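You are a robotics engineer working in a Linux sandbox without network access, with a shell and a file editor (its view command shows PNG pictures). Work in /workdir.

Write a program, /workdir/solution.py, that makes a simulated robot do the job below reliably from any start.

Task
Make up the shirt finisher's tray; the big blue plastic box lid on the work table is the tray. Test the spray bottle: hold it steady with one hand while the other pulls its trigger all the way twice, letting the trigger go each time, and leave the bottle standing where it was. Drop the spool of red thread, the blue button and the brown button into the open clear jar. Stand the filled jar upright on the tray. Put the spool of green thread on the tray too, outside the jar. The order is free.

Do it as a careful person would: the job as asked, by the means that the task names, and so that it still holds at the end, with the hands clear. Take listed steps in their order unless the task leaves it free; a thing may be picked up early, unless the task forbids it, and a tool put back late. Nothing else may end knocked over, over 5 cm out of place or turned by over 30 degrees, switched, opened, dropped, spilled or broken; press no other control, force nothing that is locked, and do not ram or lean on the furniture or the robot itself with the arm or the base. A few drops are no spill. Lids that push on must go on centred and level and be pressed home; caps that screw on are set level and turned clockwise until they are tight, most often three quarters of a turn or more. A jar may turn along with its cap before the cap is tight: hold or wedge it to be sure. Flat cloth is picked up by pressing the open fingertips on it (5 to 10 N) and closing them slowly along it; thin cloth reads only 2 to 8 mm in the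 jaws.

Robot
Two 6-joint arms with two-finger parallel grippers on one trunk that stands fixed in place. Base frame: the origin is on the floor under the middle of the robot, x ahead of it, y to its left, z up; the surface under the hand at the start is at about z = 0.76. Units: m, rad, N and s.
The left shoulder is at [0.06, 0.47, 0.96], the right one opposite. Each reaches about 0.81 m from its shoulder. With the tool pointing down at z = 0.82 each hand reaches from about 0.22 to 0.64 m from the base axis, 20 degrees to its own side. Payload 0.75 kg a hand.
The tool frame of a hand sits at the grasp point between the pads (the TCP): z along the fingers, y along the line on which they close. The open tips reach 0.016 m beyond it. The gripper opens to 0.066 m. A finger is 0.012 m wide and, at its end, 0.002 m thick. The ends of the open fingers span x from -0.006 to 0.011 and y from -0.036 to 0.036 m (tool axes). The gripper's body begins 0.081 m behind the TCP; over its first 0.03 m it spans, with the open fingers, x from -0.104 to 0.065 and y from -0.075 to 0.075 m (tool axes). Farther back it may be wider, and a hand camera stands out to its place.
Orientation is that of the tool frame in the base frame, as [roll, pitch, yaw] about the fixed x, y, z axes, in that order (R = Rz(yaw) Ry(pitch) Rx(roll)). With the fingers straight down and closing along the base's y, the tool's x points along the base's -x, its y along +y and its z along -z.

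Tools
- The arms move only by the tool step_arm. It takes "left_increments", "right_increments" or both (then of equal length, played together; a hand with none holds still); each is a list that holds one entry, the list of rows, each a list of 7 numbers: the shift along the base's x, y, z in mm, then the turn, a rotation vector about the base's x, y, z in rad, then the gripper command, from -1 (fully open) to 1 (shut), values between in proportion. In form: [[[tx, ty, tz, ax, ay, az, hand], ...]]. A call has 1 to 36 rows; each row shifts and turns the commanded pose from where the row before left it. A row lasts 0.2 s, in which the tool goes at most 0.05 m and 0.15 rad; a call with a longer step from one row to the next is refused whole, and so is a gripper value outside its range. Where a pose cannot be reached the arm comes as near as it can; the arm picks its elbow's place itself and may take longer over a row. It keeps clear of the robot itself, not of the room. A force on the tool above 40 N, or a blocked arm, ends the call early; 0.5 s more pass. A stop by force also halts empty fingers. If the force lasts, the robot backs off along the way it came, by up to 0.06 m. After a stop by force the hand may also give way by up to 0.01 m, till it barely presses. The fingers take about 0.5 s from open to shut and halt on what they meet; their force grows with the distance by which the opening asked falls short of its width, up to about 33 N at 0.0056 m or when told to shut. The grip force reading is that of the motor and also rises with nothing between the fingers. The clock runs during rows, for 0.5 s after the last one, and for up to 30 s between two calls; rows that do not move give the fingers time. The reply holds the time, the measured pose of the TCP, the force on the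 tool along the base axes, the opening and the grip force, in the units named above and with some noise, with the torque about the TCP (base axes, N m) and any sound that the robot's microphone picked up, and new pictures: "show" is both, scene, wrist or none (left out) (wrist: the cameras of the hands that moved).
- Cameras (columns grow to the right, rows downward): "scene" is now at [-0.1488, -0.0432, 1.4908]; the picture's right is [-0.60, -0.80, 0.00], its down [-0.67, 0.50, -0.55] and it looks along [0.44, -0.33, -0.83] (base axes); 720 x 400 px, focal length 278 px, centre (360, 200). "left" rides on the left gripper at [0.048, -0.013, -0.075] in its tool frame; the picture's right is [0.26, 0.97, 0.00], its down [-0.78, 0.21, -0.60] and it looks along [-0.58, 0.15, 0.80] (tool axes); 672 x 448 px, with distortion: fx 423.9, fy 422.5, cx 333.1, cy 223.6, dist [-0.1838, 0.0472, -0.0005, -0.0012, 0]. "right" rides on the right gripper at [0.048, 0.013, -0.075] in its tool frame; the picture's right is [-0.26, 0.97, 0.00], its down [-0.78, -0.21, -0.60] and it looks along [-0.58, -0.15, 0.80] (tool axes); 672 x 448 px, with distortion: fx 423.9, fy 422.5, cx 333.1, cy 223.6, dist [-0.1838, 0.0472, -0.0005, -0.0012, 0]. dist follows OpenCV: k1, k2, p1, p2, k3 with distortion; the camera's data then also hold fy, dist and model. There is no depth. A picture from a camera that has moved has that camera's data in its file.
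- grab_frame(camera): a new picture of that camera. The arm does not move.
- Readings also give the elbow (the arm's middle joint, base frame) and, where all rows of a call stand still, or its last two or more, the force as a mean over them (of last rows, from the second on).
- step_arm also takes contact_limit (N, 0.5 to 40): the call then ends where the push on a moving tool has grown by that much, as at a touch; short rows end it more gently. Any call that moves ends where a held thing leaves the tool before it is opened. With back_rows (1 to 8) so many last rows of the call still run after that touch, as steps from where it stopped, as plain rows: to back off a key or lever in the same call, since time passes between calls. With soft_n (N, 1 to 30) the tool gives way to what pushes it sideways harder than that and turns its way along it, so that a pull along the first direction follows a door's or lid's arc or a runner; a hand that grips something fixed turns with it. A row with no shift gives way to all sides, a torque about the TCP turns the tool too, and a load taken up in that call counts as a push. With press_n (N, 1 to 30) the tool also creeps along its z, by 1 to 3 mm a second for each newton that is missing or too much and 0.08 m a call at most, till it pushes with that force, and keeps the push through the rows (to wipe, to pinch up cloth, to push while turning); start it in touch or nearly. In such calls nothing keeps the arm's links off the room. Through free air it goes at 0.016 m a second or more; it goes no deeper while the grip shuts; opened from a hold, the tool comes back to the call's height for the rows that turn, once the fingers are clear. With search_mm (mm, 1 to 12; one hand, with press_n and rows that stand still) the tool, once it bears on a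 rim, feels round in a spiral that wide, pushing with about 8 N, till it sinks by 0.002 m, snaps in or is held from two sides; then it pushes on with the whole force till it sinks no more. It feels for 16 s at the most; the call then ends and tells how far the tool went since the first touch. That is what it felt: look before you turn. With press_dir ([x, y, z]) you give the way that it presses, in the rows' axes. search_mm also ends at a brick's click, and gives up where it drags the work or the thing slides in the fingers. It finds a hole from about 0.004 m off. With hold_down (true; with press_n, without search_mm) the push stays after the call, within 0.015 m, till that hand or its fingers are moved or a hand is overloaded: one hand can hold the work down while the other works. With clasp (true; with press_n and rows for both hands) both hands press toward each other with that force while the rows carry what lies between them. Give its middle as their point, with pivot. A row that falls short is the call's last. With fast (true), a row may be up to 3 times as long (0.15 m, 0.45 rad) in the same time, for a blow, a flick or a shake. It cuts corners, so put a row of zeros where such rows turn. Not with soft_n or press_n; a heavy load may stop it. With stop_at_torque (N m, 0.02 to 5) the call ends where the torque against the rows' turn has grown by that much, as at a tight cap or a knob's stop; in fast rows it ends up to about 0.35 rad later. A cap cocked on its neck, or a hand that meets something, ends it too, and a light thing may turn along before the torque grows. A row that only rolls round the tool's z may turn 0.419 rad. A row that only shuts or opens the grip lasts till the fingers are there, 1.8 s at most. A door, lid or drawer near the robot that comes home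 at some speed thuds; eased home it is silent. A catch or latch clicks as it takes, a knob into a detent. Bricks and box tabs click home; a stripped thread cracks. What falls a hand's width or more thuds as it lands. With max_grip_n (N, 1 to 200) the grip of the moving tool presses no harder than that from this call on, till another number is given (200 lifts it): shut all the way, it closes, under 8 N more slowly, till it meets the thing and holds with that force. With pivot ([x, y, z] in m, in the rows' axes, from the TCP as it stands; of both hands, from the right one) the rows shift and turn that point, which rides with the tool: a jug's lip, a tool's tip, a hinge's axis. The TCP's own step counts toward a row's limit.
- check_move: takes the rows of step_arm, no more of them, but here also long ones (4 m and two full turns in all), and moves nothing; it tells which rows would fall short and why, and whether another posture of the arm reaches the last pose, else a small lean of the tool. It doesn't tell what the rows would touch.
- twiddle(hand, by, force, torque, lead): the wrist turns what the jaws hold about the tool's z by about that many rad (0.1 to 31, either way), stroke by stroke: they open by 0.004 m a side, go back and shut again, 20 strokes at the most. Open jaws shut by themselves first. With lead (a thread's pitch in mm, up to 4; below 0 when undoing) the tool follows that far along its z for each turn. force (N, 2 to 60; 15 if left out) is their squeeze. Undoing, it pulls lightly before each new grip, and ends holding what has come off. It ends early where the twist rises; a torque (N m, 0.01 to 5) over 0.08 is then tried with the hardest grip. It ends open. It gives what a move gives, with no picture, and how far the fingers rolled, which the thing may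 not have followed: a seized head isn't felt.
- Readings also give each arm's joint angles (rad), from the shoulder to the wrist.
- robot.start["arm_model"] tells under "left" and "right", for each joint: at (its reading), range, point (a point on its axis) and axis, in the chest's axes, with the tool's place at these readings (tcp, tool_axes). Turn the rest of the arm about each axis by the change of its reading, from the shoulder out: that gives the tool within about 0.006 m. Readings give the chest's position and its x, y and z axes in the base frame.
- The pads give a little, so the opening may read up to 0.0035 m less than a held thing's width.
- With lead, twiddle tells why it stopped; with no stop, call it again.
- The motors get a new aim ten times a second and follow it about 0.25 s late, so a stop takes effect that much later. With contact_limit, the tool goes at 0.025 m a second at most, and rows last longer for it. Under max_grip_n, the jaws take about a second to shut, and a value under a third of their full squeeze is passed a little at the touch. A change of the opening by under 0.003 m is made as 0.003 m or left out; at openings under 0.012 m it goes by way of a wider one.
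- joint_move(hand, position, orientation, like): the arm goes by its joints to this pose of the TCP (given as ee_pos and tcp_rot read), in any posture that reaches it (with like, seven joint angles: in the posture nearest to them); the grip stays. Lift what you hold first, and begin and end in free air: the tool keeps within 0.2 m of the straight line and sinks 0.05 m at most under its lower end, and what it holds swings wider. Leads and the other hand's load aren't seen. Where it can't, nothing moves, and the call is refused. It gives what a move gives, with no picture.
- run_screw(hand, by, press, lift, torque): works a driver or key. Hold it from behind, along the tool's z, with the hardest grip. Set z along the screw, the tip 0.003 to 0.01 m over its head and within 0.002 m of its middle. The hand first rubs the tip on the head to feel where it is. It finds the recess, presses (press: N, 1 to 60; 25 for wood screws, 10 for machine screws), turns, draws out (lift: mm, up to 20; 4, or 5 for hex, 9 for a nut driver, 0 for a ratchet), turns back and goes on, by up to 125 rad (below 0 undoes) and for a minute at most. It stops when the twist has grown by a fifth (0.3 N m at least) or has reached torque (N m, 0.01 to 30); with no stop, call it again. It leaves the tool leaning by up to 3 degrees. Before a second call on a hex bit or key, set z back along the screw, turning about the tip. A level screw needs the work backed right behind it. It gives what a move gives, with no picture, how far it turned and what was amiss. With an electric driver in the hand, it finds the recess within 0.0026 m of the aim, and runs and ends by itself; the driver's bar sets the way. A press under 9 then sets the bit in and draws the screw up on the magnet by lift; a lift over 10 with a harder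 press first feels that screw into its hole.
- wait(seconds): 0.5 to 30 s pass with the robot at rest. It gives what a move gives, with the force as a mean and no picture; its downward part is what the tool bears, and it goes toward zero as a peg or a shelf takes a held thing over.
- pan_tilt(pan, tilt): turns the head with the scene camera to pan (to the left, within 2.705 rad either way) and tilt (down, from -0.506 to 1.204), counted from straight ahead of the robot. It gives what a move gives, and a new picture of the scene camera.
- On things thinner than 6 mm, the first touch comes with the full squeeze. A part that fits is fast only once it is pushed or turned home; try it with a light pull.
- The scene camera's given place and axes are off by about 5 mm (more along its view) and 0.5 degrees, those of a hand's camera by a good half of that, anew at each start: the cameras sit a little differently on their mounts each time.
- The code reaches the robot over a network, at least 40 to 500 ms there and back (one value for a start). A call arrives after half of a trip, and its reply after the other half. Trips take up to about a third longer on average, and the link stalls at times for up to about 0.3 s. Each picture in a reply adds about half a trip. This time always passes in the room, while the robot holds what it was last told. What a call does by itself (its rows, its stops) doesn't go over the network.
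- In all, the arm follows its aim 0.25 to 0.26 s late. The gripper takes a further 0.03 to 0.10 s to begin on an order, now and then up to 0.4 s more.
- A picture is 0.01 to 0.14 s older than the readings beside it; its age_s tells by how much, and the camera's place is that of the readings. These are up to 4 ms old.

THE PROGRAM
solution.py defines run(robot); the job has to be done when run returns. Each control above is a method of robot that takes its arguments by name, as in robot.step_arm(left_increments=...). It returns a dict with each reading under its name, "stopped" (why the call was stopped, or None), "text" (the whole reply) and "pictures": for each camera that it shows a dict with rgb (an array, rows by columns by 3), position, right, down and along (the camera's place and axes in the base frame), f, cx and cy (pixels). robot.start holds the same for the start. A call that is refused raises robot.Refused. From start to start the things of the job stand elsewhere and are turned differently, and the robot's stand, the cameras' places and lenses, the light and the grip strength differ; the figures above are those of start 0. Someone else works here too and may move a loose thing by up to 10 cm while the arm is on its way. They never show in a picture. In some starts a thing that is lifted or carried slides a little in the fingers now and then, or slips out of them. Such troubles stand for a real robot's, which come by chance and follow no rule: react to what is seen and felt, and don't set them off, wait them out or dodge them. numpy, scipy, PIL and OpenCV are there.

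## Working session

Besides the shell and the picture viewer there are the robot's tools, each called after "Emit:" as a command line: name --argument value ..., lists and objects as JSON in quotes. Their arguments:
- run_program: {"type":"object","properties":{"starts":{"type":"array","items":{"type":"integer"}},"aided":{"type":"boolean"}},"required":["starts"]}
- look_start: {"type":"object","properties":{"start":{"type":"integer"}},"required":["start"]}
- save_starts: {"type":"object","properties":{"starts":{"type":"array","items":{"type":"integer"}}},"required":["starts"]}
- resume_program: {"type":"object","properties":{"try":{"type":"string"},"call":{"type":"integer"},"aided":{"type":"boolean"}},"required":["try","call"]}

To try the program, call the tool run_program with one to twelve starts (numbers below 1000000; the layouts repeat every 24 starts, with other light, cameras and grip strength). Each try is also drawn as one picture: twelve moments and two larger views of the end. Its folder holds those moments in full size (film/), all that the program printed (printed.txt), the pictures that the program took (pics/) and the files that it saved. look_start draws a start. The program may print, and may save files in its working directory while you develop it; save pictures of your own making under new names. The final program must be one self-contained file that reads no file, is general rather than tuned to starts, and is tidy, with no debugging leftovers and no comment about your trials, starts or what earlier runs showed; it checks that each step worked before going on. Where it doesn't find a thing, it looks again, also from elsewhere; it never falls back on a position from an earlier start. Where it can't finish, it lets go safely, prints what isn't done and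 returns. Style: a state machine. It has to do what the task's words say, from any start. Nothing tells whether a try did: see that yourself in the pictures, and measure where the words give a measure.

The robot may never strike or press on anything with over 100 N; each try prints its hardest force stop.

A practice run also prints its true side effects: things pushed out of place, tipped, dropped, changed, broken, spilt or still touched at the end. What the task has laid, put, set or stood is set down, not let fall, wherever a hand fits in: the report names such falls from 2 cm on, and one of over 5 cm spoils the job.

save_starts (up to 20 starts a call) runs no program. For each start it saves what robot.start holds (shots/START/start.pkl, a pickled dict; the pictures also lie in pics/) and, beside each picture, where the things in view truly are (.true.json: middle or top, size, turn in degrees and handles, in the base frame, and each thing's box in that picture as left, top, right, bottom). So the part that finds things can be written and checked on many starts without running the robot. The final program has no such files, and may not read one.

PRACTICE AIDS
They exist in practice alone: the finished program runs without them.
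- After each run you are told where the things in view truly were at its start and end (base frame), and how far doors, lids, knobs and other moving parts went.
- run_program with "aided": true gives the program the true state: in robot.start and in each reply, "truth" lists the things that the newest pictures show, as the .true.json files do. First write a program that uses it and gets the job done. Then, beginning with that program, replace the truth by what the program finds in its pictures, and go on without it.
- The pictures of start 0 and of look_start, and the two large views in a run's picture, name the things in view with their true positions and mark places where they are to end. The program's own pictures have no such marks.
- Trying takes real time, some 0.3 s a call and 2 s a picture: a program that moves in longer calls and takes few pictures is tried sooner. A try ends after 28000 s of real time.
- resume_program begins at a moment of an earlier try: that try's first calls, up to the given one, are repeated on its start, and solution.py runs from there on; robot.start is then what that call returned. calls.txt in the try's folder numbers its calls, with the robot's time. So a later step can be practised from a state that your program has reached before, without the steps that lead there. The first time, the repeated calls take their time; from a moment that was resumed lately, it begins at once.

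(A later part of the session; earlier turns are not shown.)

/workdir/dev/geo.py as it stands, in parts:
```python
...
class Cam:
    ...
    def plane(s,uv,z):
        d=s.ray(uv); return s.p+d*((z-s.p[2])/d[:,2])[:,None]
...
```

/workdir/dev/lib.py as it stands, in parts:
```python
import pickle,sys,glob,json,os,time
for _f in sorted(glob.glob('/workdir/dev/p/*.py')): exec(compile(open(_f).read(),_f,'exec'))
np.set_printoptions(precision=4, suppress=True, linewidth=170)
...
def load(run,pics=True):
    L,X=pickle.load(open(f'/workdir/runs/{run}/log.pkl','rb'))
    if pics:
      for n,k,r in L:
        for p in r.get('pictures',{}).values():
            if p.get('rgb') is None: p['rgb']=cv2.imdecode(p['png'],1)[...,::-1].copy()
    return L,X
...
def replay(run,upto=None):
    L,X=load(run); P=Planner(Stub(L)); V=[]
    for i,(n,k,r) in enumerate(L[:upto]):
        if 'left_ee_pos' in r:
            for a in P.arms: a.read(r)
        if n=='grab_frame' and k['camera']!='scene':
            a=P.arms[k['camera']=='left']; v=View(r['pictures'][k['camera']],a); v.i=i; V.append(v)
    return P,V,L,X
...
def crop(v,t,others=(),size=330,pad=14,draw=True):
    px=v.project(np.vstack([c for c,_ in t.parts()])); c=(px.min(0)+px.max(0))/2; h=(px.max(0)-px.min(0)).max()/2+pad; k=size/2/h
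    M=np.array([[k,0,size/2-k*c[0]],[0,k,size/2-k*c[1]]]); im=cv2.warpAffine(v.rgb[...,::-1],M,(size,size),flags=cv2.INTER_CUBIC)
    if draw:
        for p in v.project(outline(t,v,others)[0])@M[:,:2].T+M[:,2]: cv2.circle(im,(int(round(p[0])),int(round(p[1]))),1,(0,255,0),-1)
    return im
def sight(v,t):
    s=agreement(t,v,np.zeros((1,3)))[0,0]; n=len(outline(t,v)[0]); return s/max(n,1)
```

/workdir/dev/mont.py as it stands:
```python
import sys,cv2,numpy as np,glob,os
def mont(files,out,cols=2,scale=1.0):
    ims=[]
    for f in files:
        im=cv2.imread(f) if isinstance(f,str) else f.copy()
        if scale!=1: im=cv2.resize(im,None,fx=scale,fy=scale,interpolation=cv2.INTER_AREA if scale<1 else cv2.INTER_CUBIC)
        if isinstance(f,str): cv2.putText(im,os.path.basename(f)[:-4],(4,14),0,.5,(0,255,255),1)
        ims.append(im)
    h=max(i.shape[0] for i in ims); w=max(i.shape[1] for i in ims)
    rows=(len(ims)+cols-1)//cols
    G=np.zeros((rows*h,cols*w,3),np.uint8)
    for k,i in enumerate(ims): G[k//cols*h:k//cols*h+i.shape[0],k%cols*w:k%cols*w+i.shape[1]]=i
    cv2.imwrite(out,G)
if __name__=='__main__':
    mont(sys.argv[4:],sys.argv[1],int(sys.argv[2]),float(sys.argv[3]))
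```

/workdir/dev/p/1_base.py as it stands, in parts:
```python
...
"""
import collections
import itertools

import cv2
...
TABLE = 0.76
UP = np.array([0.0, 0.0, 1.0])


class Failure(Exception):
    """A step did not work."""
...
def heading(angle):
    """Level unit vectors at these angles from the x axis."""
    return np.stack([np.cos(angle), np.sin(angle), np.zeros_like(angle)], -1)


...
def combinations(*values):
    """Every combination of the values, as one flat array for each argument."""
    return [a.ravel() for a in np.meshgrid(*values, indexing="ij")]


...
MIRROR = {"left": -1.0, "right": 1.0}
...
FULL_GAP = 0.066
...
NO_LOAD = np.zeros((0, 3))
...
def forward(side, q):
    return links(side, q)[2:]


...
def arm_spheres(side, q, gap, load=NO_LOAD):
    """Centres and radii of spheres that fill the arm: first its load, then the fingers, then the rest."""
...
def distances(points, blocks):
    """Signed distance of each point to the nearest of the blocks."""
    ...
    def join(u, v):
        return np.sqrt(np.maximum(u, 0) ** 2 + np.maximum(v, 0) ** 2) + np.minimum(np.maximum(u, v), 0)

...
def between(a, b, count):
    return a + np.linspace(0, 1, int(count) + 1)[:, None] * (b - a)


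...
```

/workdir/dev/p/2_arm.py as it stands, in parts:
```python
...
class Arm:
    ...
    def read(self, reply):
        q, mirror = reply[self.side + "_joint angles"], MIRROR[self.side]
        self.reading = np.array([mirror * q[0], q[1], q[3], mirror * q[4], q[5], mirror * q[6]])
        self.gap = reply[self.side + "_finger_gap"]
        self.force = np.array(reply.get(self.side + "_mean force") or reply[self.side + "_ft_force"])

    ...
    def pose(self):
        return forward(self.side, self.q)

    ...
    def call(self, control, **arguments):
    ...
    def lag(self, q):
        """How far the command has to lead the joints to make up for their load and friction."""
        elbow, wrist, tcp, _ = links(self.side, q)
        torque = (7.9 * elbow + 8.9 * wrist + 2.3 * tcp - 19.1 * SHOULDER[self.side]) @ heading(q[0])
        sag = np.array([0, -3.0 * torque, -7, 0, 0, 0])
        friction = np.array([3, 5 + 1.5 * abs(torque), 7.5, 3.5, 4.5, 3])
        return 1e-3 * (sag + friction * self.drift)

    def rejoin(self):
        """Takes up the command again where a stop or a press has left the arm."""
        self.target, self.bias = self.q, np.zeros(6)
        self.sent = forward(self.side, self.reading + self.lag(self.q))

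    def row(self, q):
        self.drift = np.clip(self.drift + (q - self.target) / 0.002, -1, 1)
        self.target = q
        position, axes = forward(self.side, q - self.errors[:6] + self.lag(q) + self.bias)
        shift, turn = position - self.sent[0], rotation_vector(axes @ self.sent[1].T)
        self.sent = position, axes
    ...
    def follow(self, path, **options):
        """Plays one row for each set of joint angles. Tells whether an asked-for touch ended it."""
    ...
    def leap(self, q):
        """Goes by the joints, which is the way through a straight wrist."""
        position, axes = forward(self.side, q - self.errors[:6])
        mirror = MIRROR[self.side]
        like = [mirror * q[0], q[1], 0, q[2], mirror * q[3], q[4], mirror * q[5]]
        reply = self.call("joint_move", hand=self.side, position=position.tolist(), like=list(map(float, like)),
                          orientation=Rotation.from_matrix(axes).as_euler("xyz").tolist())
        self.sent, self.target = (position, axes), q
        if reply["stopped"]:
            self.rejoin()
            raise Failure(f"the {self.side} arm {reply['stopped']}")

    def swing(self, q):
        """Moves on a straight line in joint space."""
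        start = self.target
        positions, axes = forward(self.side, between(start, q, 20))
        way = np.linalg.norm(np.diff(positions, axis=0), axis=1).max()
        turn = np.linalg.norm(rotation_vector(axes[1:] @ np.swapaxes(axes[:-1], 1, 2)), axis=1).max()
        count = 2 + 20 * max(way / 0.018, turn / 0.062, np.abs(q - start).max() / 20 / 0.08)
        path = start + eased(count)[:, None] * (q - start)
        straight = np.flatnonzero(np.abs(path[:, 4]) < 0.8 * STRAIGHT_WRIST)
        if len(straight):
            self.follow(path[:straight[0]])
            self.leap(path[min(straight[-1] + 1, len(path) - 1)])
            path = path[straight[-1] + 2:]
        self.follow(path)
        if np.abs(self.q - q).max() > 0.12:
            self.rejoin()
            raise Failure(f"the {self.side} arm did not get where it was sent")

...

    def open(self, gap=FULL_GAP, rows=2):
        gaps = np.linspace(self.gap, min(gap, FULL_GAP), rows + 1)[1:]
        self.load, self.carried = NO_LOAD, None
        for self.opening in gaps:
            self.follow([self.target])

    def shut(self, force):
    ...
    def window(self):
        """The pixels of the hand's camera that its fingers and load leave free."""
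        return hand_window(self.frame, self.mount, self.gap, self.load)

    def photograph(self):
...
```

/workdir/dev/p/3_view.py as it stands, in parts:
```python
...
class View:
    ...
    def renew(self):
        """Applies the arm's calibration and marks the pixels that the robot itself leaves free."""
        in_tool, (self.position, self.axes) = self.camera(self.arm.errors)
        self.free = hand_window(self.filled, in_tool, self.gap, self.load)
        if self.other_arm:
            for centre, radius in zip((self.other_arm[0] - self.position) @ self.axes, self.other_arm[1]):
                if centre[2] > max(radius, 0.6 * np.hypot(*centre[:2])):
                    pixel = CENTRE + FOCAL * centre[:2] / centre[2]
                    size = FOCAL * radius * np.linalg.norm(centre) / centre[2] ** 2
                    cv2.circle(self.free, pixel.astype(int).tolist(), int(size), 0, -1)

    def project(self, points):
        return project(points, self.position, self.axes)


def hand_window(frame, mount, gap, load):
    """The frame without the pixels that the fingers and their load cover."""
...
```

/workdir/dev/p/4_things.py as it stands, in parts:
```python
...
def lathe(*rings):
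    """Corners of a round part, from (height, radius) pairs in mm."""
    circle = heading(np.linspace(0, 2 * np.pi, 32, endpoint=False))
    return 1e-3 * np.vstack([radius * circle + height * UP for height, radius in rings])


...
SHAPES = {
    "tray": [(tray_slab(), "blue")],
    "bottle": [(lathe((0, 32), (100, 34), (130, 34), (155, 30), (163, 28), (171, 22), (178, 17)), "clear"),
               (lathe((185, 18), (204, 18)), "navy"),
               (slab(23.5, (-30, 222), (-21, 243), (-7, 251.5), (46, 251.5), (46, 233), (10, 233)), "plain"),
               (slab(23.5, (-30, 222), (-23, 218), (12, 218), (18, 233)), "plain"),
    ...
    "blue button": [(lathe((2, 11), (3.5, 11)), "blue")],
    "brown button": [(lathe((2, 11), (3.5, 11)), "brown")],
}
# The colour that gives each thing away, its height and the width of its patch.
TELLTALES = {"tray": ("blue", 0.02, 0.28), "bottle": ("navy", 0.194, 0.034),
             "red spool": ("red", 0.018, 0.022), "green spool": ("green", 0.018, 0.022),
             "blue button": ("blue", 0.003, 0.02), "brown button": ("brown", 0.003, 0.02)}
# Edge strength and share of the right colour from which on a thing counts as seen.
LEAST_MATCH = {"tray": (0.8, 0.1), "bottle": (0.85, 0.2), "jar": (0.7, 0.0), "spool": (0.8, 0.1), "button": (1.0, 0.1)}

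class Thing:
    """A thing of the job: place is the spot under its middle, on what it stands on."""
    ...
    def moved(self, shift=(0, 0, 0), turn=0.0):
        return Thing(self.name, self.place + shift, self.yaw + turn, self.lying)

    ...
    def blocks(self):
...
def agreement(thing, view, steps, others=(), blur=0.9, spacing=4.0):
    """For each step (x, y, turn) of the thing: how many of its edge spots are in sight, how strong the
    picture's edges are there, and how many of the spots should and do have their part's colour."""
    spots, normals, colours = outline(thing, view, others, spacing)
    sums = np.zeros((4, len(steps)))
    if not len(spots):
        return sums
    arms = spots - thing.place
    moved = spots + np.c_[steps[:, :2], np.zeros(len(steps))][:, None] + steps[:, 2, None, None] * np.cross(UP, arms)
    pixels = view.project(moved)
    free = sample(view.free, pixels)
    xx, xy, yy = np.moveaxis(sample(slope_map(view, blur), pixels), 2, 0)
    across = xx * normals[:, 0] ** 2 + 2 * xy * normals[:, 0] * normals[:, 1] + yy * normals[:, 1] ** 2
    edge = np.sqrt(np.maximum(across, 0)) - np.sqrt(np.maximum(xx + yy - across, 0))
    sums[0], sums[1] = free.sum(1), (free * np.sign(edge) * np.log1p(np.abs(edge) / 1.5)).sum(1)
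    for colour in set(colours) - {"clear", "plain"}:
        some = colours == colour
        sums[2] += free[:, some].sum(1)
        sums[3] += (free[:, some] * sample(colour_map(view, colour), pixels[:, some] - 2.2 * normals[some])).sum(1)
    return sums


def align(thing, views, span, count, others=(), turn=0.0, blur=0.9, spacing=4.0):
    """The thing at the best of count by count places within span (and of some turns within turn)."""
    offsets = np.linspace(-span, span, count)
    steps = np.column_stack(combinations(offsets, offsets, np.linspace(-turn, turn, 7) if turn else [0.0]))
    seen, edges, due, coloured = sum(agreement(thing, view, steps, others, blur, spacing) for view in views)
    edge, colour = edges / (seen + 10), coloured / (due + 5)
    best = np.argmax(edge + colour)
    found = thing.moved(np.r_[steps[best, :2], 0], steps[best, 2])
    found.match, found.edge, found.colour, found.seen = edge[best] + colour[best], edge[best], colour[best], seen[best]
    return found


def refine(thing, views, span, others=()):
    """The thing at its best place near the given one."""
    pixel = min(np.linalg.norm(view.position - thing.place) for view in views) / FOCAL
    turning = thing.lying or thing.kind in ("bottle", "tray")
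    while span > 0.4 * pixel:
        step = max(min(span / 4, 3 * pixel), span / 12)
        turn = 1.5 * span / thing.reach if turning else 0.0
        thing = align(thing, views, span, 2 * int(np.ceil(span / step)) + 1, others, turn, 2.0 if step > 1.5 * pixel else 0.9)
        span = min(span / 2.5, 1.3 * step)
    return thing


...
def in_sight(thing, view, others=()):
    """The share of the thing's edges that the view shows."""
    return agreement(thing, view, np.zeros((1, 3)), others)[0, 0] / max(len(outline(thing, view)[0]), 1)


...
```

Emit:
run_program --starts '[0]' --aided true

```text
start 0: the program ran to its end; ended at 419 s after 139 calls; force stops 0; side effects: none; picture: runs/010_start0/film.png
truly, at the start (base frame, m): spray bottle middle [0.41, -0.11, 0.86], turned -180.0 degrees; spray trigger middle [0.375, -0.129, 0.967], turned to -0.0 degrees (shut 0.0, open 20.0); thread spool middle [0.31, -0.149, 0.781], turned -165.0 degrees; pin jar middle [0.337, -0.226, 0.826], turned -86.0 degrees; button middle [0.262, -0.234, 0.762], turned -87.0 degrees; button middle [0.365, -0.313, 0.762], turned -10.0 degrees; box lid middle [0.6, -0.19, 0.772], turned -90.0 degrees; thread spool middle [0.341, -0.027, 0.781], turned 89.0 degrees; iron heat dial middle [0.307, 0.457, 0.853], turned to 0.0 degrees (shut 0.0, open 270.0); iron middle [0.3, 0.455, 0.867], turned -166.0 degrees; spray head middle [0.398, -0.114, 0.892], turned 180.0 degrees; folded white shirt middle [0.417, 0.24, 0.795], its own corners (two of the hem, then the upper outer ends) [[0.584, 0.267, 0.792], [0.581, 0.212, 0.793], [0.52, 0.257, 0.791], [0.516, 0.214, 0.796]], the middle of its top edge [0.606, 0.237, 0.789], 26% lying open; hang tag middle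 [0.516, 0.254, 0.803], its own corners [[0.55, 0.219, 0.8], [0.528, 0.301, 0.8], [0.483, 0.289, 0.803], [0.505, 0.207, 0.803]], 100% lying open; stiff black shirt middle [0.458, 0.26, 0.779], turned -87.0 degrees; tag string middle [0.541, 0.197, 0.802]
truly, at the end (base frame, m): spray bottle middle [0.405, -0.111, 0.86], turned 177.0 degrees; spray trigger middle [0.369, -0.128, 0.967], turned to -0.0 degrees (shut 0.0, open 20.0); thread spool middle [0.31, -0.149, 0.781], turned -165.0 degrees; pin jar middle [0.417, -0.241, 0.826], turned -92.0 degrees; button middle [0.262, -0.234, 0.762], turned -87.0 degrees; box lid middle [0.6, -0.19, 0.772], turned -90.0 degrees; thread spool middle [0.341, -0.027, 0.781], turned 89.0 degrees; iron heat dial middle [0.307, 0.457, 0.853], turned to 0.0 degrees (shut 0.0, open 270.0); iron middle [0.3, 0.455, 0.867], turned -166.0 degrees; spray head middle [0.394, -0.115, 0.892], turned 177.0 degrees; folded white shirt middle [0.417, 0.24, 0.795], its own corners (two of the hem, then the upper outer ends) [[0.584, 0.267, 0.792], [0.581, 0.212, 0.793], [0.52, 0.257, 0.791], [0.516, 0.214, 0.796]], the middle of its top edge [0.606, 0.237, 0.789], 26% lying open
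truly, parts that move: spray trigger turns from 0 (shut) to 20 (open) degrees: -0 at the start, -0 to 10.9 on the way, -0 at the end; iron heat dial turns from 0 (shut) to 270 (open) degrees: 0 at the start, 0 to 0 on the way, 0 at the end
.4, -317.5]}
[-1.65 -0.09 -0.01  2.22  1.61  1.1 ] [ 6.  -3.4 -6.2]
[-0.06  0.03  0.02 -1.9  -2.2  -2.08] [ 1.4 -2.5 -0.1]
55 confirm bottle r sh1.00 e1.88 c0.53 [-1.6 -0.6]
55 confirm jar r sh1.00 e1.51 c0.00 [ 0.  -0.8]
55 confirm red spool r sh0.70 e1.34 c0.00 [0.2 0.2]
55 confirm green spool r sh1.00 e1.60 c0.49 [-0.4 -0.4]
55 confirm blue button r sh1.00 e1.44 c0.35 [0.2 0. ]
55 confirm brown button r sh1.00 e1.66 c0.46 [ 0.  -0.2]
57 confirm red spool r sh1.00 e1.57 c0.25 [-0.4  1.6]
57 hold ('bottle', 'left', 297, 85, array([-0.99,  0.59,  1.84,  0.15, -0.78, -0.1 ])) 2.94
64 confirm bottle l sh0.66 e1.25 c0.53 [ 2.5 -4.2]
67 confirm bottle l sh0.79 e1.11 c0.49 [-0.8  1.2]
70 at err [ 0.2 -0.3 -0.4] F [-2.   3.4  2.5] gap 0.066
71 shut err [-0.2 -0.4 -1. ] F [-2.78  6.05  0.84] gap 0.0564
77 confirm bottle r sh0.75 e0.61 c0.70 [1.5 5.7]
82 push -4.0 in -3.2 dz -0.1 holder 0.0 F 9.3 -0.3 0.0564 [-0.0]
84 push 0 in 0.3 dz -0.3 holder 0.2 F 10.6 -0.4 0.0564 [-0.0]
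86 push 4.0 in 4.3 dz 0.4 holder 2.5 F 12.1 -1.2 0.0564 [-0.0]
88 push 8.0 in 8.2 dz 0.0 holder 5.6 F 14.3 -2.9 0.0564 [1.7]
90 push 12.0 in 11.6 dz -0.1 holder 7.8 F 16.0 -3.3 0.0564 [4.3]
92 push 16.0 in 15.1 dz -0.2 holder 9.3 F 16.2 -4.4 0.0564 [6.3]
94 push 20.0 in 19.4 dz 0.7 holder 12.3 F 17.7 -4.0 0.0564 [7.7]
96 push 24.0 in 22.7 dz 1.2 holder 13.0 F 18.6 -3.7 0.0564 [9.4]
98 push 28.0 in 27.2 dz 0.9 holder 17.3 F 19.3 -5.7 0.0564 [10.9]
102 push -8.0 in -8.0 dz -0.8 holder 1.6 F -9.3 -0.9 0.0561 [-0.0]
104 push -4.0 in -3.9 dz 2.5 holder 1.6 F 9.4 0.1 0.0561 [-0.0]
106 push 4.0 in 3.7 dz 2.3 holder 1.6 F 11.9 -0.4 0.0561 [-0.0]
108 push 12.0 in 11.1 dz 3.4 holder 5.8 F 16.1 -2.0 0.0561 [3.4]
110 push 20.0 in 18.7 dz 4.0 holder 10.7 F 18.4 -4.6 0.0564 [6.6]
112 push 28.0 in 26.9 dz 4.4 holder 15.9 F 19.0 -6.1 0.0564 [9.4]
117 push -8.0 in -8.4 dz -1.2 holder 1.7 F -7.1 -0.6 0.0564 [-0.0]
134 confirm bottle r sh1.00 e1.51 c0.51 [-5.8  1.8]
134 confirm jar r sh1.00 e1.60 c0.00 [0.2 1. ]
134 confirm red spool r sh1.00 e1.57 c0.00 [ 0.2 -0.8]
134 confirm green spool r sh1.00 e1.61 c0.51 [-0.2  0.4]
134 confirm blue button r sh1.00 e1.13 c0.02 [0.2 0.2]
134 confirm brown button r sh1.00 e1.21 c0.00 [0.2 0.8]
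136 confirm red spool r sh1.00 e1.65 c0.21 [ 0.4 -0.9]
136 confirm blue button r sh1.00 e1.48 c0.08 [-0.6 -0.4]
136 seek blue button None
136 confirm brown button r sh1.00 e1.68 c0.29 [-0.8  0.8]
138 confirm blue button r sh1.00 e1.66 c0.30 [0.2 0.4]
The job is done.
calls 140 cpu 36
```

```bash
cd /workdir && head -12 runs/010_start0/printed.txt | cut -c1-200; cat > dev/pv.py <<'EOF'
import sys; sys.path.insert(0,'/workdir/dev')
from lib import *
run=sys.argv[1]; cols=int(sys.argv[2]); sc=float(sys.argv[3]); idx=[int(x) for x in sys.argv[4:]]
L,X=load(run,False); ims=[]
for i in idx:
    for c,p in L[i][2]['pictures'].items():
        im=cv2.imdecode(p['png'],1); cv2.putText(im,f'{i} {c}',(5,25),0,.9,(0,255,255),2); ims.append(im)
mont(ims,'/workdir/dev/m.png',cols,sc)
EOF
python3 dev/pv.py 010_start0 3 0.62 64 67 77 82 98 99
```

```text
52 seek tray (array([ 598.5, -196. ,  760. ]), -1, False, 1.89, 0.47)
52 seek bottle (array([ 410.1, -113.2,  760. ]), 208, False, 1.29, 0.54)
52 seek jar (array([ 335.2, -228.3,  760. ]), 0, False, 1.44, 0.0)
52 seek red spool (array([ 309.5, -151.5,  760. ]), 0, False, 1.78, 0.39)
52 seek green spool (array([342.3, -30. , 760. ]), 0, False, 1.67, 0.54)
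52 seek blue button (array([ 260.1, -235.4,  760. ]), 0, False, 2.31, 0.64)
52 seek brown button (array([ 361.8, -315.7,  760. ]), 0, False, 2.05, 0.34)
52 {'tray': [598.1, -197.8], 'bottle': [410.1, -114.8], 'jar': [334.8, -229.9], 'red spool': [309.1, -153.2], 'green spool': [342.1, -31.6], 'blue button': [259.9, -237.0], 'brown button': [361.4, -31
[-1.65 -0.09 -0.01  2.22  1.61  1.1 ] [ 6.  -3.4 -6.2]
[-0.06  0.03  0.02 -1.9  -2.2  -2.08] [ 1.4 -2.5 -0.1]
55 confirm bottle r sh1.00 e1.88 c0.53 [-1.6 -0.6]
55 confirm jar r sh1.00 e1.51 c0.00 [ 0.  -0.8]
```

View /workdir/dev/m.png

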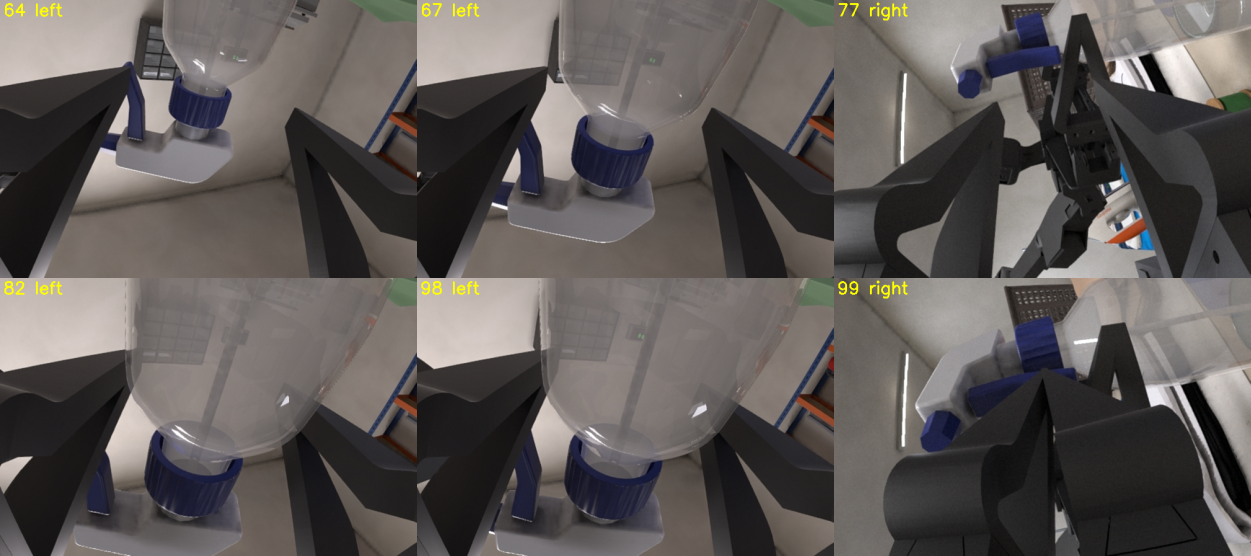

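```bash
cd /workdir && python3 - <<'EOF'
import sys; sys.path.insert(0,'/workdir/dev')
from lib import *
L,X=load('010_start0',False)
last=None
for i,(n,k,r) in enumerate(L):
    for t in r.get('truth',[]):
        if t['name']=='pin jar' and t['centre']!=last: last=t['centre']; print(i,n,r.get('t'),last,t['yaw'],r.get('right_ee_pos'),r.get('left_ee_pos'))
EOF
python3 dev/rl.py 010_start0 130 139 right | cut -c1-150; sed -n 12,16p runs/010_start0/printed.txt
```

```text
0 start 0.0 [0.337, -0.226, 0.826] -86.0 [0.3548, -0.3533, 1.0789] [0.3957, 0.4707, 1.0745]
137 step_arm 409.8 [0.417, -0.241, 0.826] -92.0 [0.3028, -0.2515, 0.9569] [0.2903, 0.5001, 1.1294]
130 join {'hand': 'left'}  t=381.1 p=[ 306.1 -496.4 1135.8] F=[1.7, 1.7, -8.4] gap=0.066 gf=0.0
131 step {} ['l'] n=24 d=[-234.2  277.1  104.8] g=-1.00 t=386.8 p=[ 306.1 -496.4 1135.8] F=[2.2, 0.8, -7.5] gap=0.066 gf=0.0
132 step {} ['r'] n=36 d=[ 39.9 275.4  20. ] g=-1.00 t=395.0 p=[ 342.5 -224.3 1159.3] F=[-7.9, -6.3, -6.9] gap=0.066 gf=0.0
133 step {} ['r'] n=1 d=[-0.9  2.9  0.4] g=-1.00 t=396.1 p=[ 341.8 -220.9 1160.6] F=[-4.8, -5.2, -1.9] gap=0.066 gf=0.1
134 grab {'camera': 'right'} 
135 step {} ['r'] n=25 d=[ -88.9  -33.  -118.8] g=-1.00 t=402.9 p=[ 255.2 -251.  1045.5] F=[3.2, 0.4, 3.8] gap=0.066 gf=0.1
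136 grab {'camera': 'right'} 
137 step {} ['r'] n=26 d=[ 50.6  -0.3 -89.3] g=-1.00 t=409.8 p=[ 302.8 -251.5  956.9] F=[0.4, 0.9, 6.0] gap=0.066 gf=0.0
138 grab {'camera': 'right'} 
139 step {} ['r'] n=35 d=[  -0.7 -245.   187.8] g=-1.00 t=418.4 p=[ 305.9 -495.6 1135.5] F=[3.5, 0.9, -8.3] gap=0.066 gf=0.0
55 confirm jar r sh1.00 e1.51 c0.00 [ 0.  -0.8]
55 confirm red spool r sh0.70 e1.34 c0.00 [0.2 0.2]
55 confirm green spool r sh1.00 e1.60 c0.49 [-0.4 -0.4]
55 confirm blue button r sh1.00 e1.44 c0.35 [0.2 0. ]
55 confirm brown button r sh1.00 e1.66 c0.46 [ 0.  -0.2]
```

```bash
cd /workdir && python3 - <<'EOF'
import sys; sys.path.insert(0,'/workdir/dev')
from lib import *
L,X=load('010_start0',False)
F={x[1]:x for x in X if x[0]=='follow'}
q0,q1=F[135][4],F[137][4]
jar=Thing('jar',[.335,-.229,.76])
c,r=arm_spheres('right',between(q0,q1,20),.066)
print((distances(c,jar.blocks())-r).min(1).round(3))
print(forward('right',q1)[1][:,2], L[137][2]['text'][-200:])
# holder stiffness data
for i in (81,83,85,87,89,91,93,95,97):
    r=L[i][2]; print(i,np.array(r['left_joint angles'])[[0,1,3,4,5,6]],r['left_ft_force'],r['left_moment'],r['right_ft_force'],r['left_ee_pos'])
EOF
```

```text
[0.153 0.147 0.142 0.136 0.131 0.125 0.12  0.114 0.109 0.104 0.098 0.093 0.088 0.083 0.078 0.072 0.067 0.062 0.057 0.052 0.047]
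[-0.0624  0.2872 -0.9558] 3]
right joints allow a turn about the tool's z of: [0.698, -5.411]
chest position: [0.0, -0.0002, 0.96]
chest axes: [[1.0, 0.0, 0.0], [0.0, 1.0, 0.0], [0.0, 0.0, 1.0]]
head pan, tilt: [-0.639, 0.984]
81 [ 1.007  0.777  1.48  -0.192 -0.564  0.086] [-2.0, 4.2, 1.1] [-0.21, -0.16, -0.09] [-6.2, -8.0, 4.7] [0.4067, -0.1177, 0.9166]
83 [ 1.007  0.777  1.48  -0.19  -0.564  0.086] [-2.2, 4.8, 0.3] [-0.27, -0.19, -0.08] [-7.5, -8.4, 3.8] [0.4071, -0.1175, 0.9166]
85 [ 1.004  0.777  1.48  -0.188 -0.564  0.087] [-1.7, 5.7, 0.5] [-0.34, -0.2, -0.09] [-8.3, -10.0, 4.4] [0.4101, -0.1158, 0.9165]
87 [ 1.     0.777  1.48  -0.185 -0.564  0.093] [-0.8, 7.6, 2.1] [0.29, 0.21, -0.06] [-9.8, -11.9, 5.5] [0.4124, -0.1143, 0.9166]
89 [ 0.997  0.777  1.48  -0.183 -0.564  0.099] [0.0, 6.8, 1.8] [0.22, 0.29, -0.04] [-11.2, -12.8, 5.3] [0.4136, -0.1136, 0.9166]
91 [ 0.995  0.777  1.48  -0.182 -0.565  0.103] [-1.2, 11.3, 2.0] [0.07, 0.29, -0.08] [-11.4, -13.0, 5.0] [0.4151, -0.1129, 0.9169]
93 [ 0.991  0.777  1.48  -0.18  -0.565  0.105] [-1.4, 10.8, 1.6] [-0.01, 0.27, -0.07] [-12.2, -14.5, 6.7] [0.4172, -0.1116, 0.9169]
95 [ 0.99   0.777  1.48  -0.18  -0.564  0.105] [-1.5, 10.4, 1.4] [-0.08, 0.27, -0.09] [-13.4, -14.2, 6.6] [0.4188, -0.1105, 0.9169]
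97 [ 0.984  0.777  1.48  -0.178 -0.564  0.105] [0.3, 11.4, 1.1] [-0.22, 0.16, -0.09] [-14.0, -14.6, 6.4] [0.4215, -0.109, 0.9171]
```

```bash
cd /workdir && python3 - <<'EOF'
import sys; sys.path.insert(0,'/workdir/dev')
from lib import *
L,X=load('008_start0',False)
out=[]
for x in X:
    if x[0]=='follow' and x[2]=='right' and 52<x[1]<260 and not x[6].any() and len(L[x[1]][1].get('right_increments',[[]])[0])>8:
        out.append(f"{x[1]}:{((forward('right',x[4])[0]-forward('right',x[3])[0])*1000).round().astype(int)}")
print(' '.join(out))
print([ (i,n) for i,(n,k,r) in enumerate(L) if n=='joint_move' or 'press_n' in k])
for i in (66,98,124,218): print(i,L[i][2]['text'].split('\n')[-1][:300])
EOF
python3 dev/pv.py 008_start0 3 0.62 71 81 130 143 209 235
```

```text
54:[1 0 4] 56:[ 1 -1  1] 59:[ 1  0 -3] 60:[0 2 1] 62:[1 2 1] 69:[ 2  1 -2] 82:[2 0 0] 84:[ 0 -1 -3] 86:[ 0 -1 -1] 89:[ 1  0 -1] 92:[ 2 -1  0] 104:[-1 -2 -7] 107:[ 1 -2 -8] 109:[-1 -2 -4] 113:[ 1 -2 -3] 115:[ 0 -3 -4] 128:[ 3  0 -5] 129:[ 1 -1 -5] 144:[ 2  2 -4] 147:[2 0 0] 148:[2 1 0] 152:[ 1  0 -5] 153:[ 1  2 -4] 155:[ 1  0 -4] 161:[1 1 0] 165:[ 1  1 -4] 166:[ 1  1 -5] 169:[ 0  1 -1] 170:[ 1  2 -1] 174:[ 1  1 -4] 175:[ 2  0 -5] 177:[ 2 -1 -1] 180:[ 2 -1 -3] 181:[ 1  0 -1] 185:[ 1  1 -5] 186:[ 2  2 -6] 188:[ 2  0 -4] 191:[ 3 -1 -1] 192:[0 0 0] 196:[ 1  1 -5] 199:[ 1  2 -1] 203:[ 1  0 -5] 206:[ 1 -1  0] 208:[ 2 -1 -1] 223:[-1  0 -4] 224:[ 0  2 -5] 228:[-1  1  1] 231:[ 2  1 -3] 232:[0 1 0] 234:[ 0  1 -1] 245:[-2  3 -1] 248:[0 3 1] 253:[-2  2  5] 255:[0 4 0] 257:[-3  4  4]
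[(1, 'joint_move'), (2, 'joint_move'), (66, 'step_arm'), (98, 'step_arm'), (124, 'step_arm'), (218, 'step_arm')]
66 head pan, tilt: [-0.639, 0.984]
98 head pan, tilt: [-0.639, 0.984]
124 head pan, tilt: [-0.639, 0.984]
218 head pan, tilt: [-0.639, 0.984]
```

View /workdir/dev/m.png

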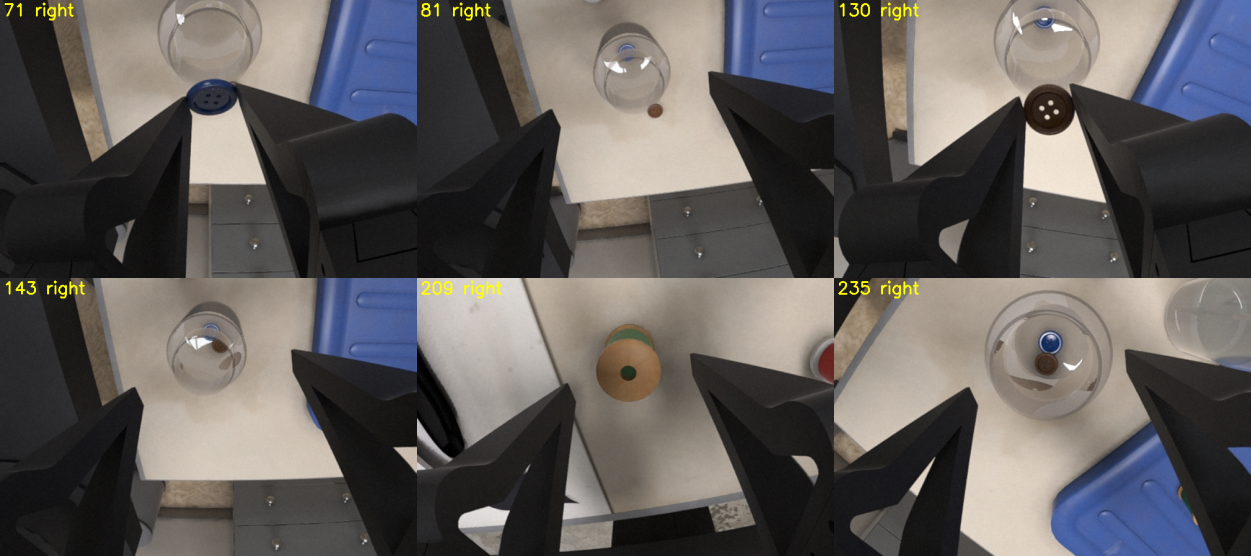

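```bash
cd /workdir/dev && python3 - <<'EOF'
import re
def sub(f,a,b,n=1):
    s=open(f).read(); assert s.count(a)>=1,(f,a); s=s.replace(a,b) if n==0 else s.replace(a,b,n); open(f,'w').write(s)
f='p/2_arm.py'
sub(f,'''        self.target, self.bias = self.q, np.zeros(6)
        self.sent = forward(self.side, self.reading + self.lag(self.q))

    def row(self, q):
        self.drift = np.clip(self.drift + (q - self.target) / 0.002, -1, 1)
        self.target = q
        position, axes = forward(self.side, q - self.errors[:6] + self.lag(q) + self.bias)
''','''        self.target, self.bias, self.exact = self.q, np.zeros(6), False
        self.sent = self.command(self.q)

    def command(self, q):
        return forward(self.side, q - self.errors[:6] + self.lag(q) + self.bias)

    def row(self, q):
        self.drift = np.clip(self.drift + (q - self.target) / 0.002, -1, 1)
        self.target = q
        position, axes = self.command(q)
''')
sub(f,'''        position, axes = forward(self.side, q - self.errors[:6])
        mirror = MIRROR[self.side]''','''        position, axes = self.command(q)
        mirror = MIRROR[self.side]''')
sub(f,'''        self.sent, self.target = (position, axes), q
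        if reply["stopped"]:
            self.rejoin()
            raise Failure(f"the {self.side} arm {reply['stopped']}")
''','''        self.sent, self.target, self.exact = (position, axes), q, True
        if reply["stopped"]:
            self.rejoin()
            raise Failure(f"the {self.side} arm {reply['stopped']}")

    def relax(self):
        """Drops all corrections and, if the command is known only roughly, sets it anew."""
        self.bias = np.zeros(6)
        if not self.exact:
            self.leap(self.q)
''')
sub(f,'''        count = 2 + 20 * max(way / 0.018, turn / 0.062, np.abs(q - start).max() / 20 / 0.08)
''','''        pace = 0.75 if self.carried else 1.0
        count = 2 + 20 * max(way / 0.024, turn / 0.08, np.abs(q - start).max() / 20 / 0.1) / pace
''')
sub(f,'''    def open(self, gap=FULL_GAP, rows=2):
        gaps = np.linspace(self.gap, min(gap, FULL_GAP), rows + 1)[1:]
        self.load, self.carried = NO_LOAD, None
        for self.opening in gaps:
            self.follow([self.target])
''','''    def touch_down(self):
        """Lowers the tool until it, or what it holds, rests on something."""
        for _ in range(6):
            height = self.pose[0][2]
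            self.follow([self.target] * 8, press_n=4, press_dir=[0, 0, -1])
            if height - self.pose[0][2] < 0.001:
                return
        raise Failure(f"the {self.side} hand found nothing to rest on")

    def open(self, gap=FULL_GAP, steps=1):
        self.load, self.carried = NO_LOAD, None
        for self.opening in np.linspace(self.gap, min(gap, FULL_GAP), steps + 1)[1:]:
            self.follow([self.target])
''')
sub(f,'''        """The pixels of the hand's camera that its fingers and load leave free."""
        return hand_window(self.frame, self.mount, self.gap, self.load)
''','''        """The pixels of the hand's camera that its fingers leave free."""
        return hand_window(self.frame, self.mount, self.gap, NO_LOAD)
''')
open(f,'a').write('''

def move_together(arms, states):
    """Plays one row for each state, which holds the joint angles and the bias of each arm."""
    rows = {arm: [] for arm in arms}
    for state in states:
        for arm, (q, bias) in zip(arms, state):
            arm.bias = bias
            rows[arm].append(arm.row(q))
    try:
        stopped = arms[0].call("step_arm", **{arm.side + "_increments": [rows[arm]] for arm in arms})["stopped"]
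    except Failure as failure:
        stopped = str(failure)
    if stopped:
        for arm in arms:
            arm.rejoin()
            arm.relax()
        raise Failure(stopped)
''')
f='p/3_view.py'
sub(f,'''        self.free = hand_window(self.filled, in_tool, self.gap, self.load)
''','''        self.free = hand_window(self.filled, in_tool, self.gap, self.load)
''')
sub(f,'''    def project(self, points):
''','''    def with_load(self):
        """The same view, with what the hand holds not masked out."""
        view = copy.copy(self)
        view.load = NO_LOAD
        view.renew()
        return view

    def project(self, points):
''')
sub('p/1_base.py','import collections\n','import collections\nimport copy\n')
sub('p/1_base.py','UP = np.array([0.0, 0.0, 1.0])\n','UP = np.array([0.0, 0.0, 1.0])\nLEVEL = np.eye(3)[:2]\n')
f='p/4_things.py'
sub(f,'''    "brown button": [(lathe((2, 11), (3.5, 11)), "brown")],
}
''','''    "brown button": [(lathe((2, 11), (3.5, 11)), "brown")],
}
NAMES = list(SHAPES)
SHAPES["sprayer"] = SHAPES["bottle"][1:]
''')
sub(f,'''LEAST_MATCH = {"tray": (0.8, 0.1), "bottle": (0.85, 0.2), "jar": (0.7, 0.0), "spool": (0.8, 0.1), "button": (1.0, 0.1)}''',
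'''LEAST_MATCH = {"tray": (0.8, 0.1), "bottle": (0.85, 0.2), "sprayer": (0.7, 0.3), "jar": (0.7, 0.0),
               "spool": (0.8, 0.1), "button": (1.0, 0.1)}''')
sub(f,'''    """For each step (x, y, turn) of the thing''','''    """For each step (x, y, z, turn) of the thing''')
sub(f,'''    moved = spots + np.c_[steps[:, :2], np.zeros(len(steps))][:, None] + steps[:, 2, None, None] * np.cross(UP, arms)
''','''    moved = spots + steps[:, None, :3] + steps[:, 3, None, None] * np.cross(UP, arms)
''')
sub(f,'''def align(thing, views, span, count, others=(), turn=0.0, blur=0.9, spacing=4.0):
    """The thing at the best of count by count places within span (and of some turns within turn)."""
    offsets = np.linspace(-span, span, count)
    steps = np.column_stack(combinations(offsets, offsets, np.linspace(-turn, turn, 7) if turn else [0.0]))
    seen, edges, due, coloured = sum(agreement(thing, view, steps, others, blur, spacing) for view in views)
    edge, colour = edges / (seen + 10), coloured / (due + 5)
    best = np.argmax(edge + colour)
    found = thing.moved(np.r_[steps[best, :2], 0], steps[best, 2])
    found.match, found.edge, found.colour, found.seen = edge[best] + colour[best], edge[best], colour[best], seen[best]
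    return found


def refine(thing, views, span, others=()):
    """The thing at its best place near the given one."""''','''def align(thing, views, span, count, others=(), turn=0.0, blur=0.9, spacing=4.0, plane=LEVEL):
    """The thing at the best of count by count places within span (and of some turns within turn)."""
    offsets = np.linspace(-span, span, count)
    a, b, turns = combinations(offsets, offsets, np.linspace(-turn, turn, 7) if turn else [0.0])
    steps = np.c_[np.c_[a, b] @ plane, turns]
    seen, edges, due, coloured = sum(agreement(thing, view, steps, others, blur, spacing) for view in views)
    edge, colour = edges / (seen + 10), coloured / (due + 5)
    best = np.argmax(edge + colour)
    found = thing.moved(steps[best, :3], turns[best])
    found.match, found.edge, found.colour = edge[best] + colour[best], edge[best], colour[best]
    return found


def refine(thing, views, span, others=(), plane=LEVEL):
    """The thing at its best place near the given one, in the plane of two directions."""''')
sub(f,'''        thing = align(thing, views, span, 2 * int(np.ceil(span / step)) + 1, others, turn, 2.0 if step > 1.5 * pixel else 0.9)
''','''        thing = align(thing, views, span, 2 * int(np.ceil(span / step)) + 1, others, turn,
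                      blur=2.0 if step > 1.5 * pixel else 0.9, plane=plane)
''')
sub(f,'np.zeros((1, 3)), others)[0, 0]','np.zeros((1, 4)), others)[0, 0]')
sub('lib.py','np.zeros((1,3))','np.zeros((1,4))')
open('lib.py','a').write('''
def replay_cal(run):
    """views with the calibration and things that the program had at the time"""
    P,V,L,X=replay(run); S=[x for x in X if x[0] in('confirm','explored','hold')]
    for a,e in zip(P.arms,S[-1][3]): a.errors=e
    def things_at(i):
        s=[x for x in S if x[1]<=i] or S[:1]; return {k:Thing(k,*v) for k,v in s[-1][2].items()}
    for v in V: v.renew()
    return P,{v.i:v for v in V},L,X,things_at
''')
EOF
cat > t19.py <<'EOF'
from lib import *
P,V,L,X,T=replay_cal('010_start0')
b=T(77)['bottle']; print(b.place,np.degrees(b.yaw)); ims=[]
for i in (77,99):
    v=V[i]; s=Thing('sprayer',b.place,b.yaw); plane=np.array([heading(b.yaw+np.pi/2),UP])
    f=refine(s,[v],0.012,plane=plane); print(i,in_sight(s,v),(f.place-s.place)@plane.T*1000,f.edge,f.colour)
    ims+=[crop(v,s,size=400),crop(v,f,size=400)]
mont(ims[:3],'m.png',3)
P,V,L,X,T=replay_cal('008_start0')
for i in (55,57,87,108,145,154,227,229,249,252):
    t=T(i)['tray']; v=V[i]; o=[x for x in T(i).values() if x.name!='tray']; f=refine(t,[v],.007,o); print(i,'tray',round(in_sight(t,v,o),2),round(f.edge,2),round(f.colour,2),(f.place-t.place)*1000)
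for (p,ids) in (([.6504,.0854,.76],(292,294)),([.5807,.1701,.76],(306,309)),([.469,-.259,.76],(292,294,306,309)),([.335,-.229,.76],[i for i in V if i<53])):
    t=Thing('jar',p); print(p,[(i,round(in_sight(t,V[i]),2),round(refine(t,[V[i]],.003).edge,2)) for i in ids])
EOF
python3 t19.py | sed 's/np.float64//g'; sed 's/np.float64//g' ../runs/008_start0/printed.txt | sed -n 130,160p | grep seek
```

```text
[ 0.4102 -0.1183  0.76  ] 208.67509332559592
77 0.9877049180327869 [-4.7311 -2.5914] 0.9502951813005724 0.7454209416549399
99 0.48394495412844035 [-12.1163   1.0861] 0.5018303077320608 0.637062677522985
55 tray 0.5 2.02 0.55 [-0.9822  0.      0.    ]
57 tray 0.03 0.38 0.44 [ 8.1375 -2.4456  0.    ]
87 tray 0.58 1.9 0.55 [-0.7536  0.7831  0.    ]
108 tray 0.47 1.93 0.59 [-0.3839  0.      0.    ]
145 tray 0.62 1.99 0.49 [ 0.1848 -1.7358  0.    ]
154 tray 0.57 1.75 0.5 [ 0.     -0.9964  0.    ]
227 tray 0.52 1.82 0.61 [ 0.7536 -0.3839  0.    ]
229 tray 0.19 1.48 0.42 [-0.8947  2.3625  0.    ]
249 tray 0.1 0.07 0.0 [-6.3295 -2.4205  0.    ]
252 tray 0.26 0.44 0.14 [-6.5866 -5.4348  0.    ]
[0.6504, 0.0854, 0.76] [(292, (0.0), (0.0)), (294, (0.14), (1.08))]
[0.5807, 0.1701, 0.76] [(306, (0.17), (1.02)), (309, (0.15), (0.73))]
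[0.469, -0.259, 0.76] [(292, (0.49), (1.08)), (294, (0.29), (0.22)), (306, (1.0), (1.19)), (309, (0.0), (0.0))]
[0.335, -0.229, 0.76] [(6, (0.08), (1.33)), (11, (0.18), (1.44)), (13, (1.0), (1.54)), (15, (0.38), (1.51)), (17, (1.0), (1.44)), (21, (1.0), (1.62)), (23, (1.0), (1.49)), (25, (1.0), (1.55)), (28, (0.74), (1.09)), (32, (1.0), (1.36)), (36, (0.65), (1.7)), (39, (1.0), (1.66)), (42, (1.0), (1.64)), (44, (1.0), (0.48)), (47, (0.14), (0.96)), (50, (0.25), (1.35)), (52, (0.0), (0.0))]
254 seek jar None
256 seek jar None
258 seek jar None
279 seek jar (array([560.6, 172.3, 760. ]), 0, False, (0.75), (0.0))
294 seek jar (array([650.4,  85.4, 760. ]), 0, False, (1.08), (0.0))
309 seek jar (array([580.7, 170.1, 760. ]), 0, False, (1.0), (0.0))
```

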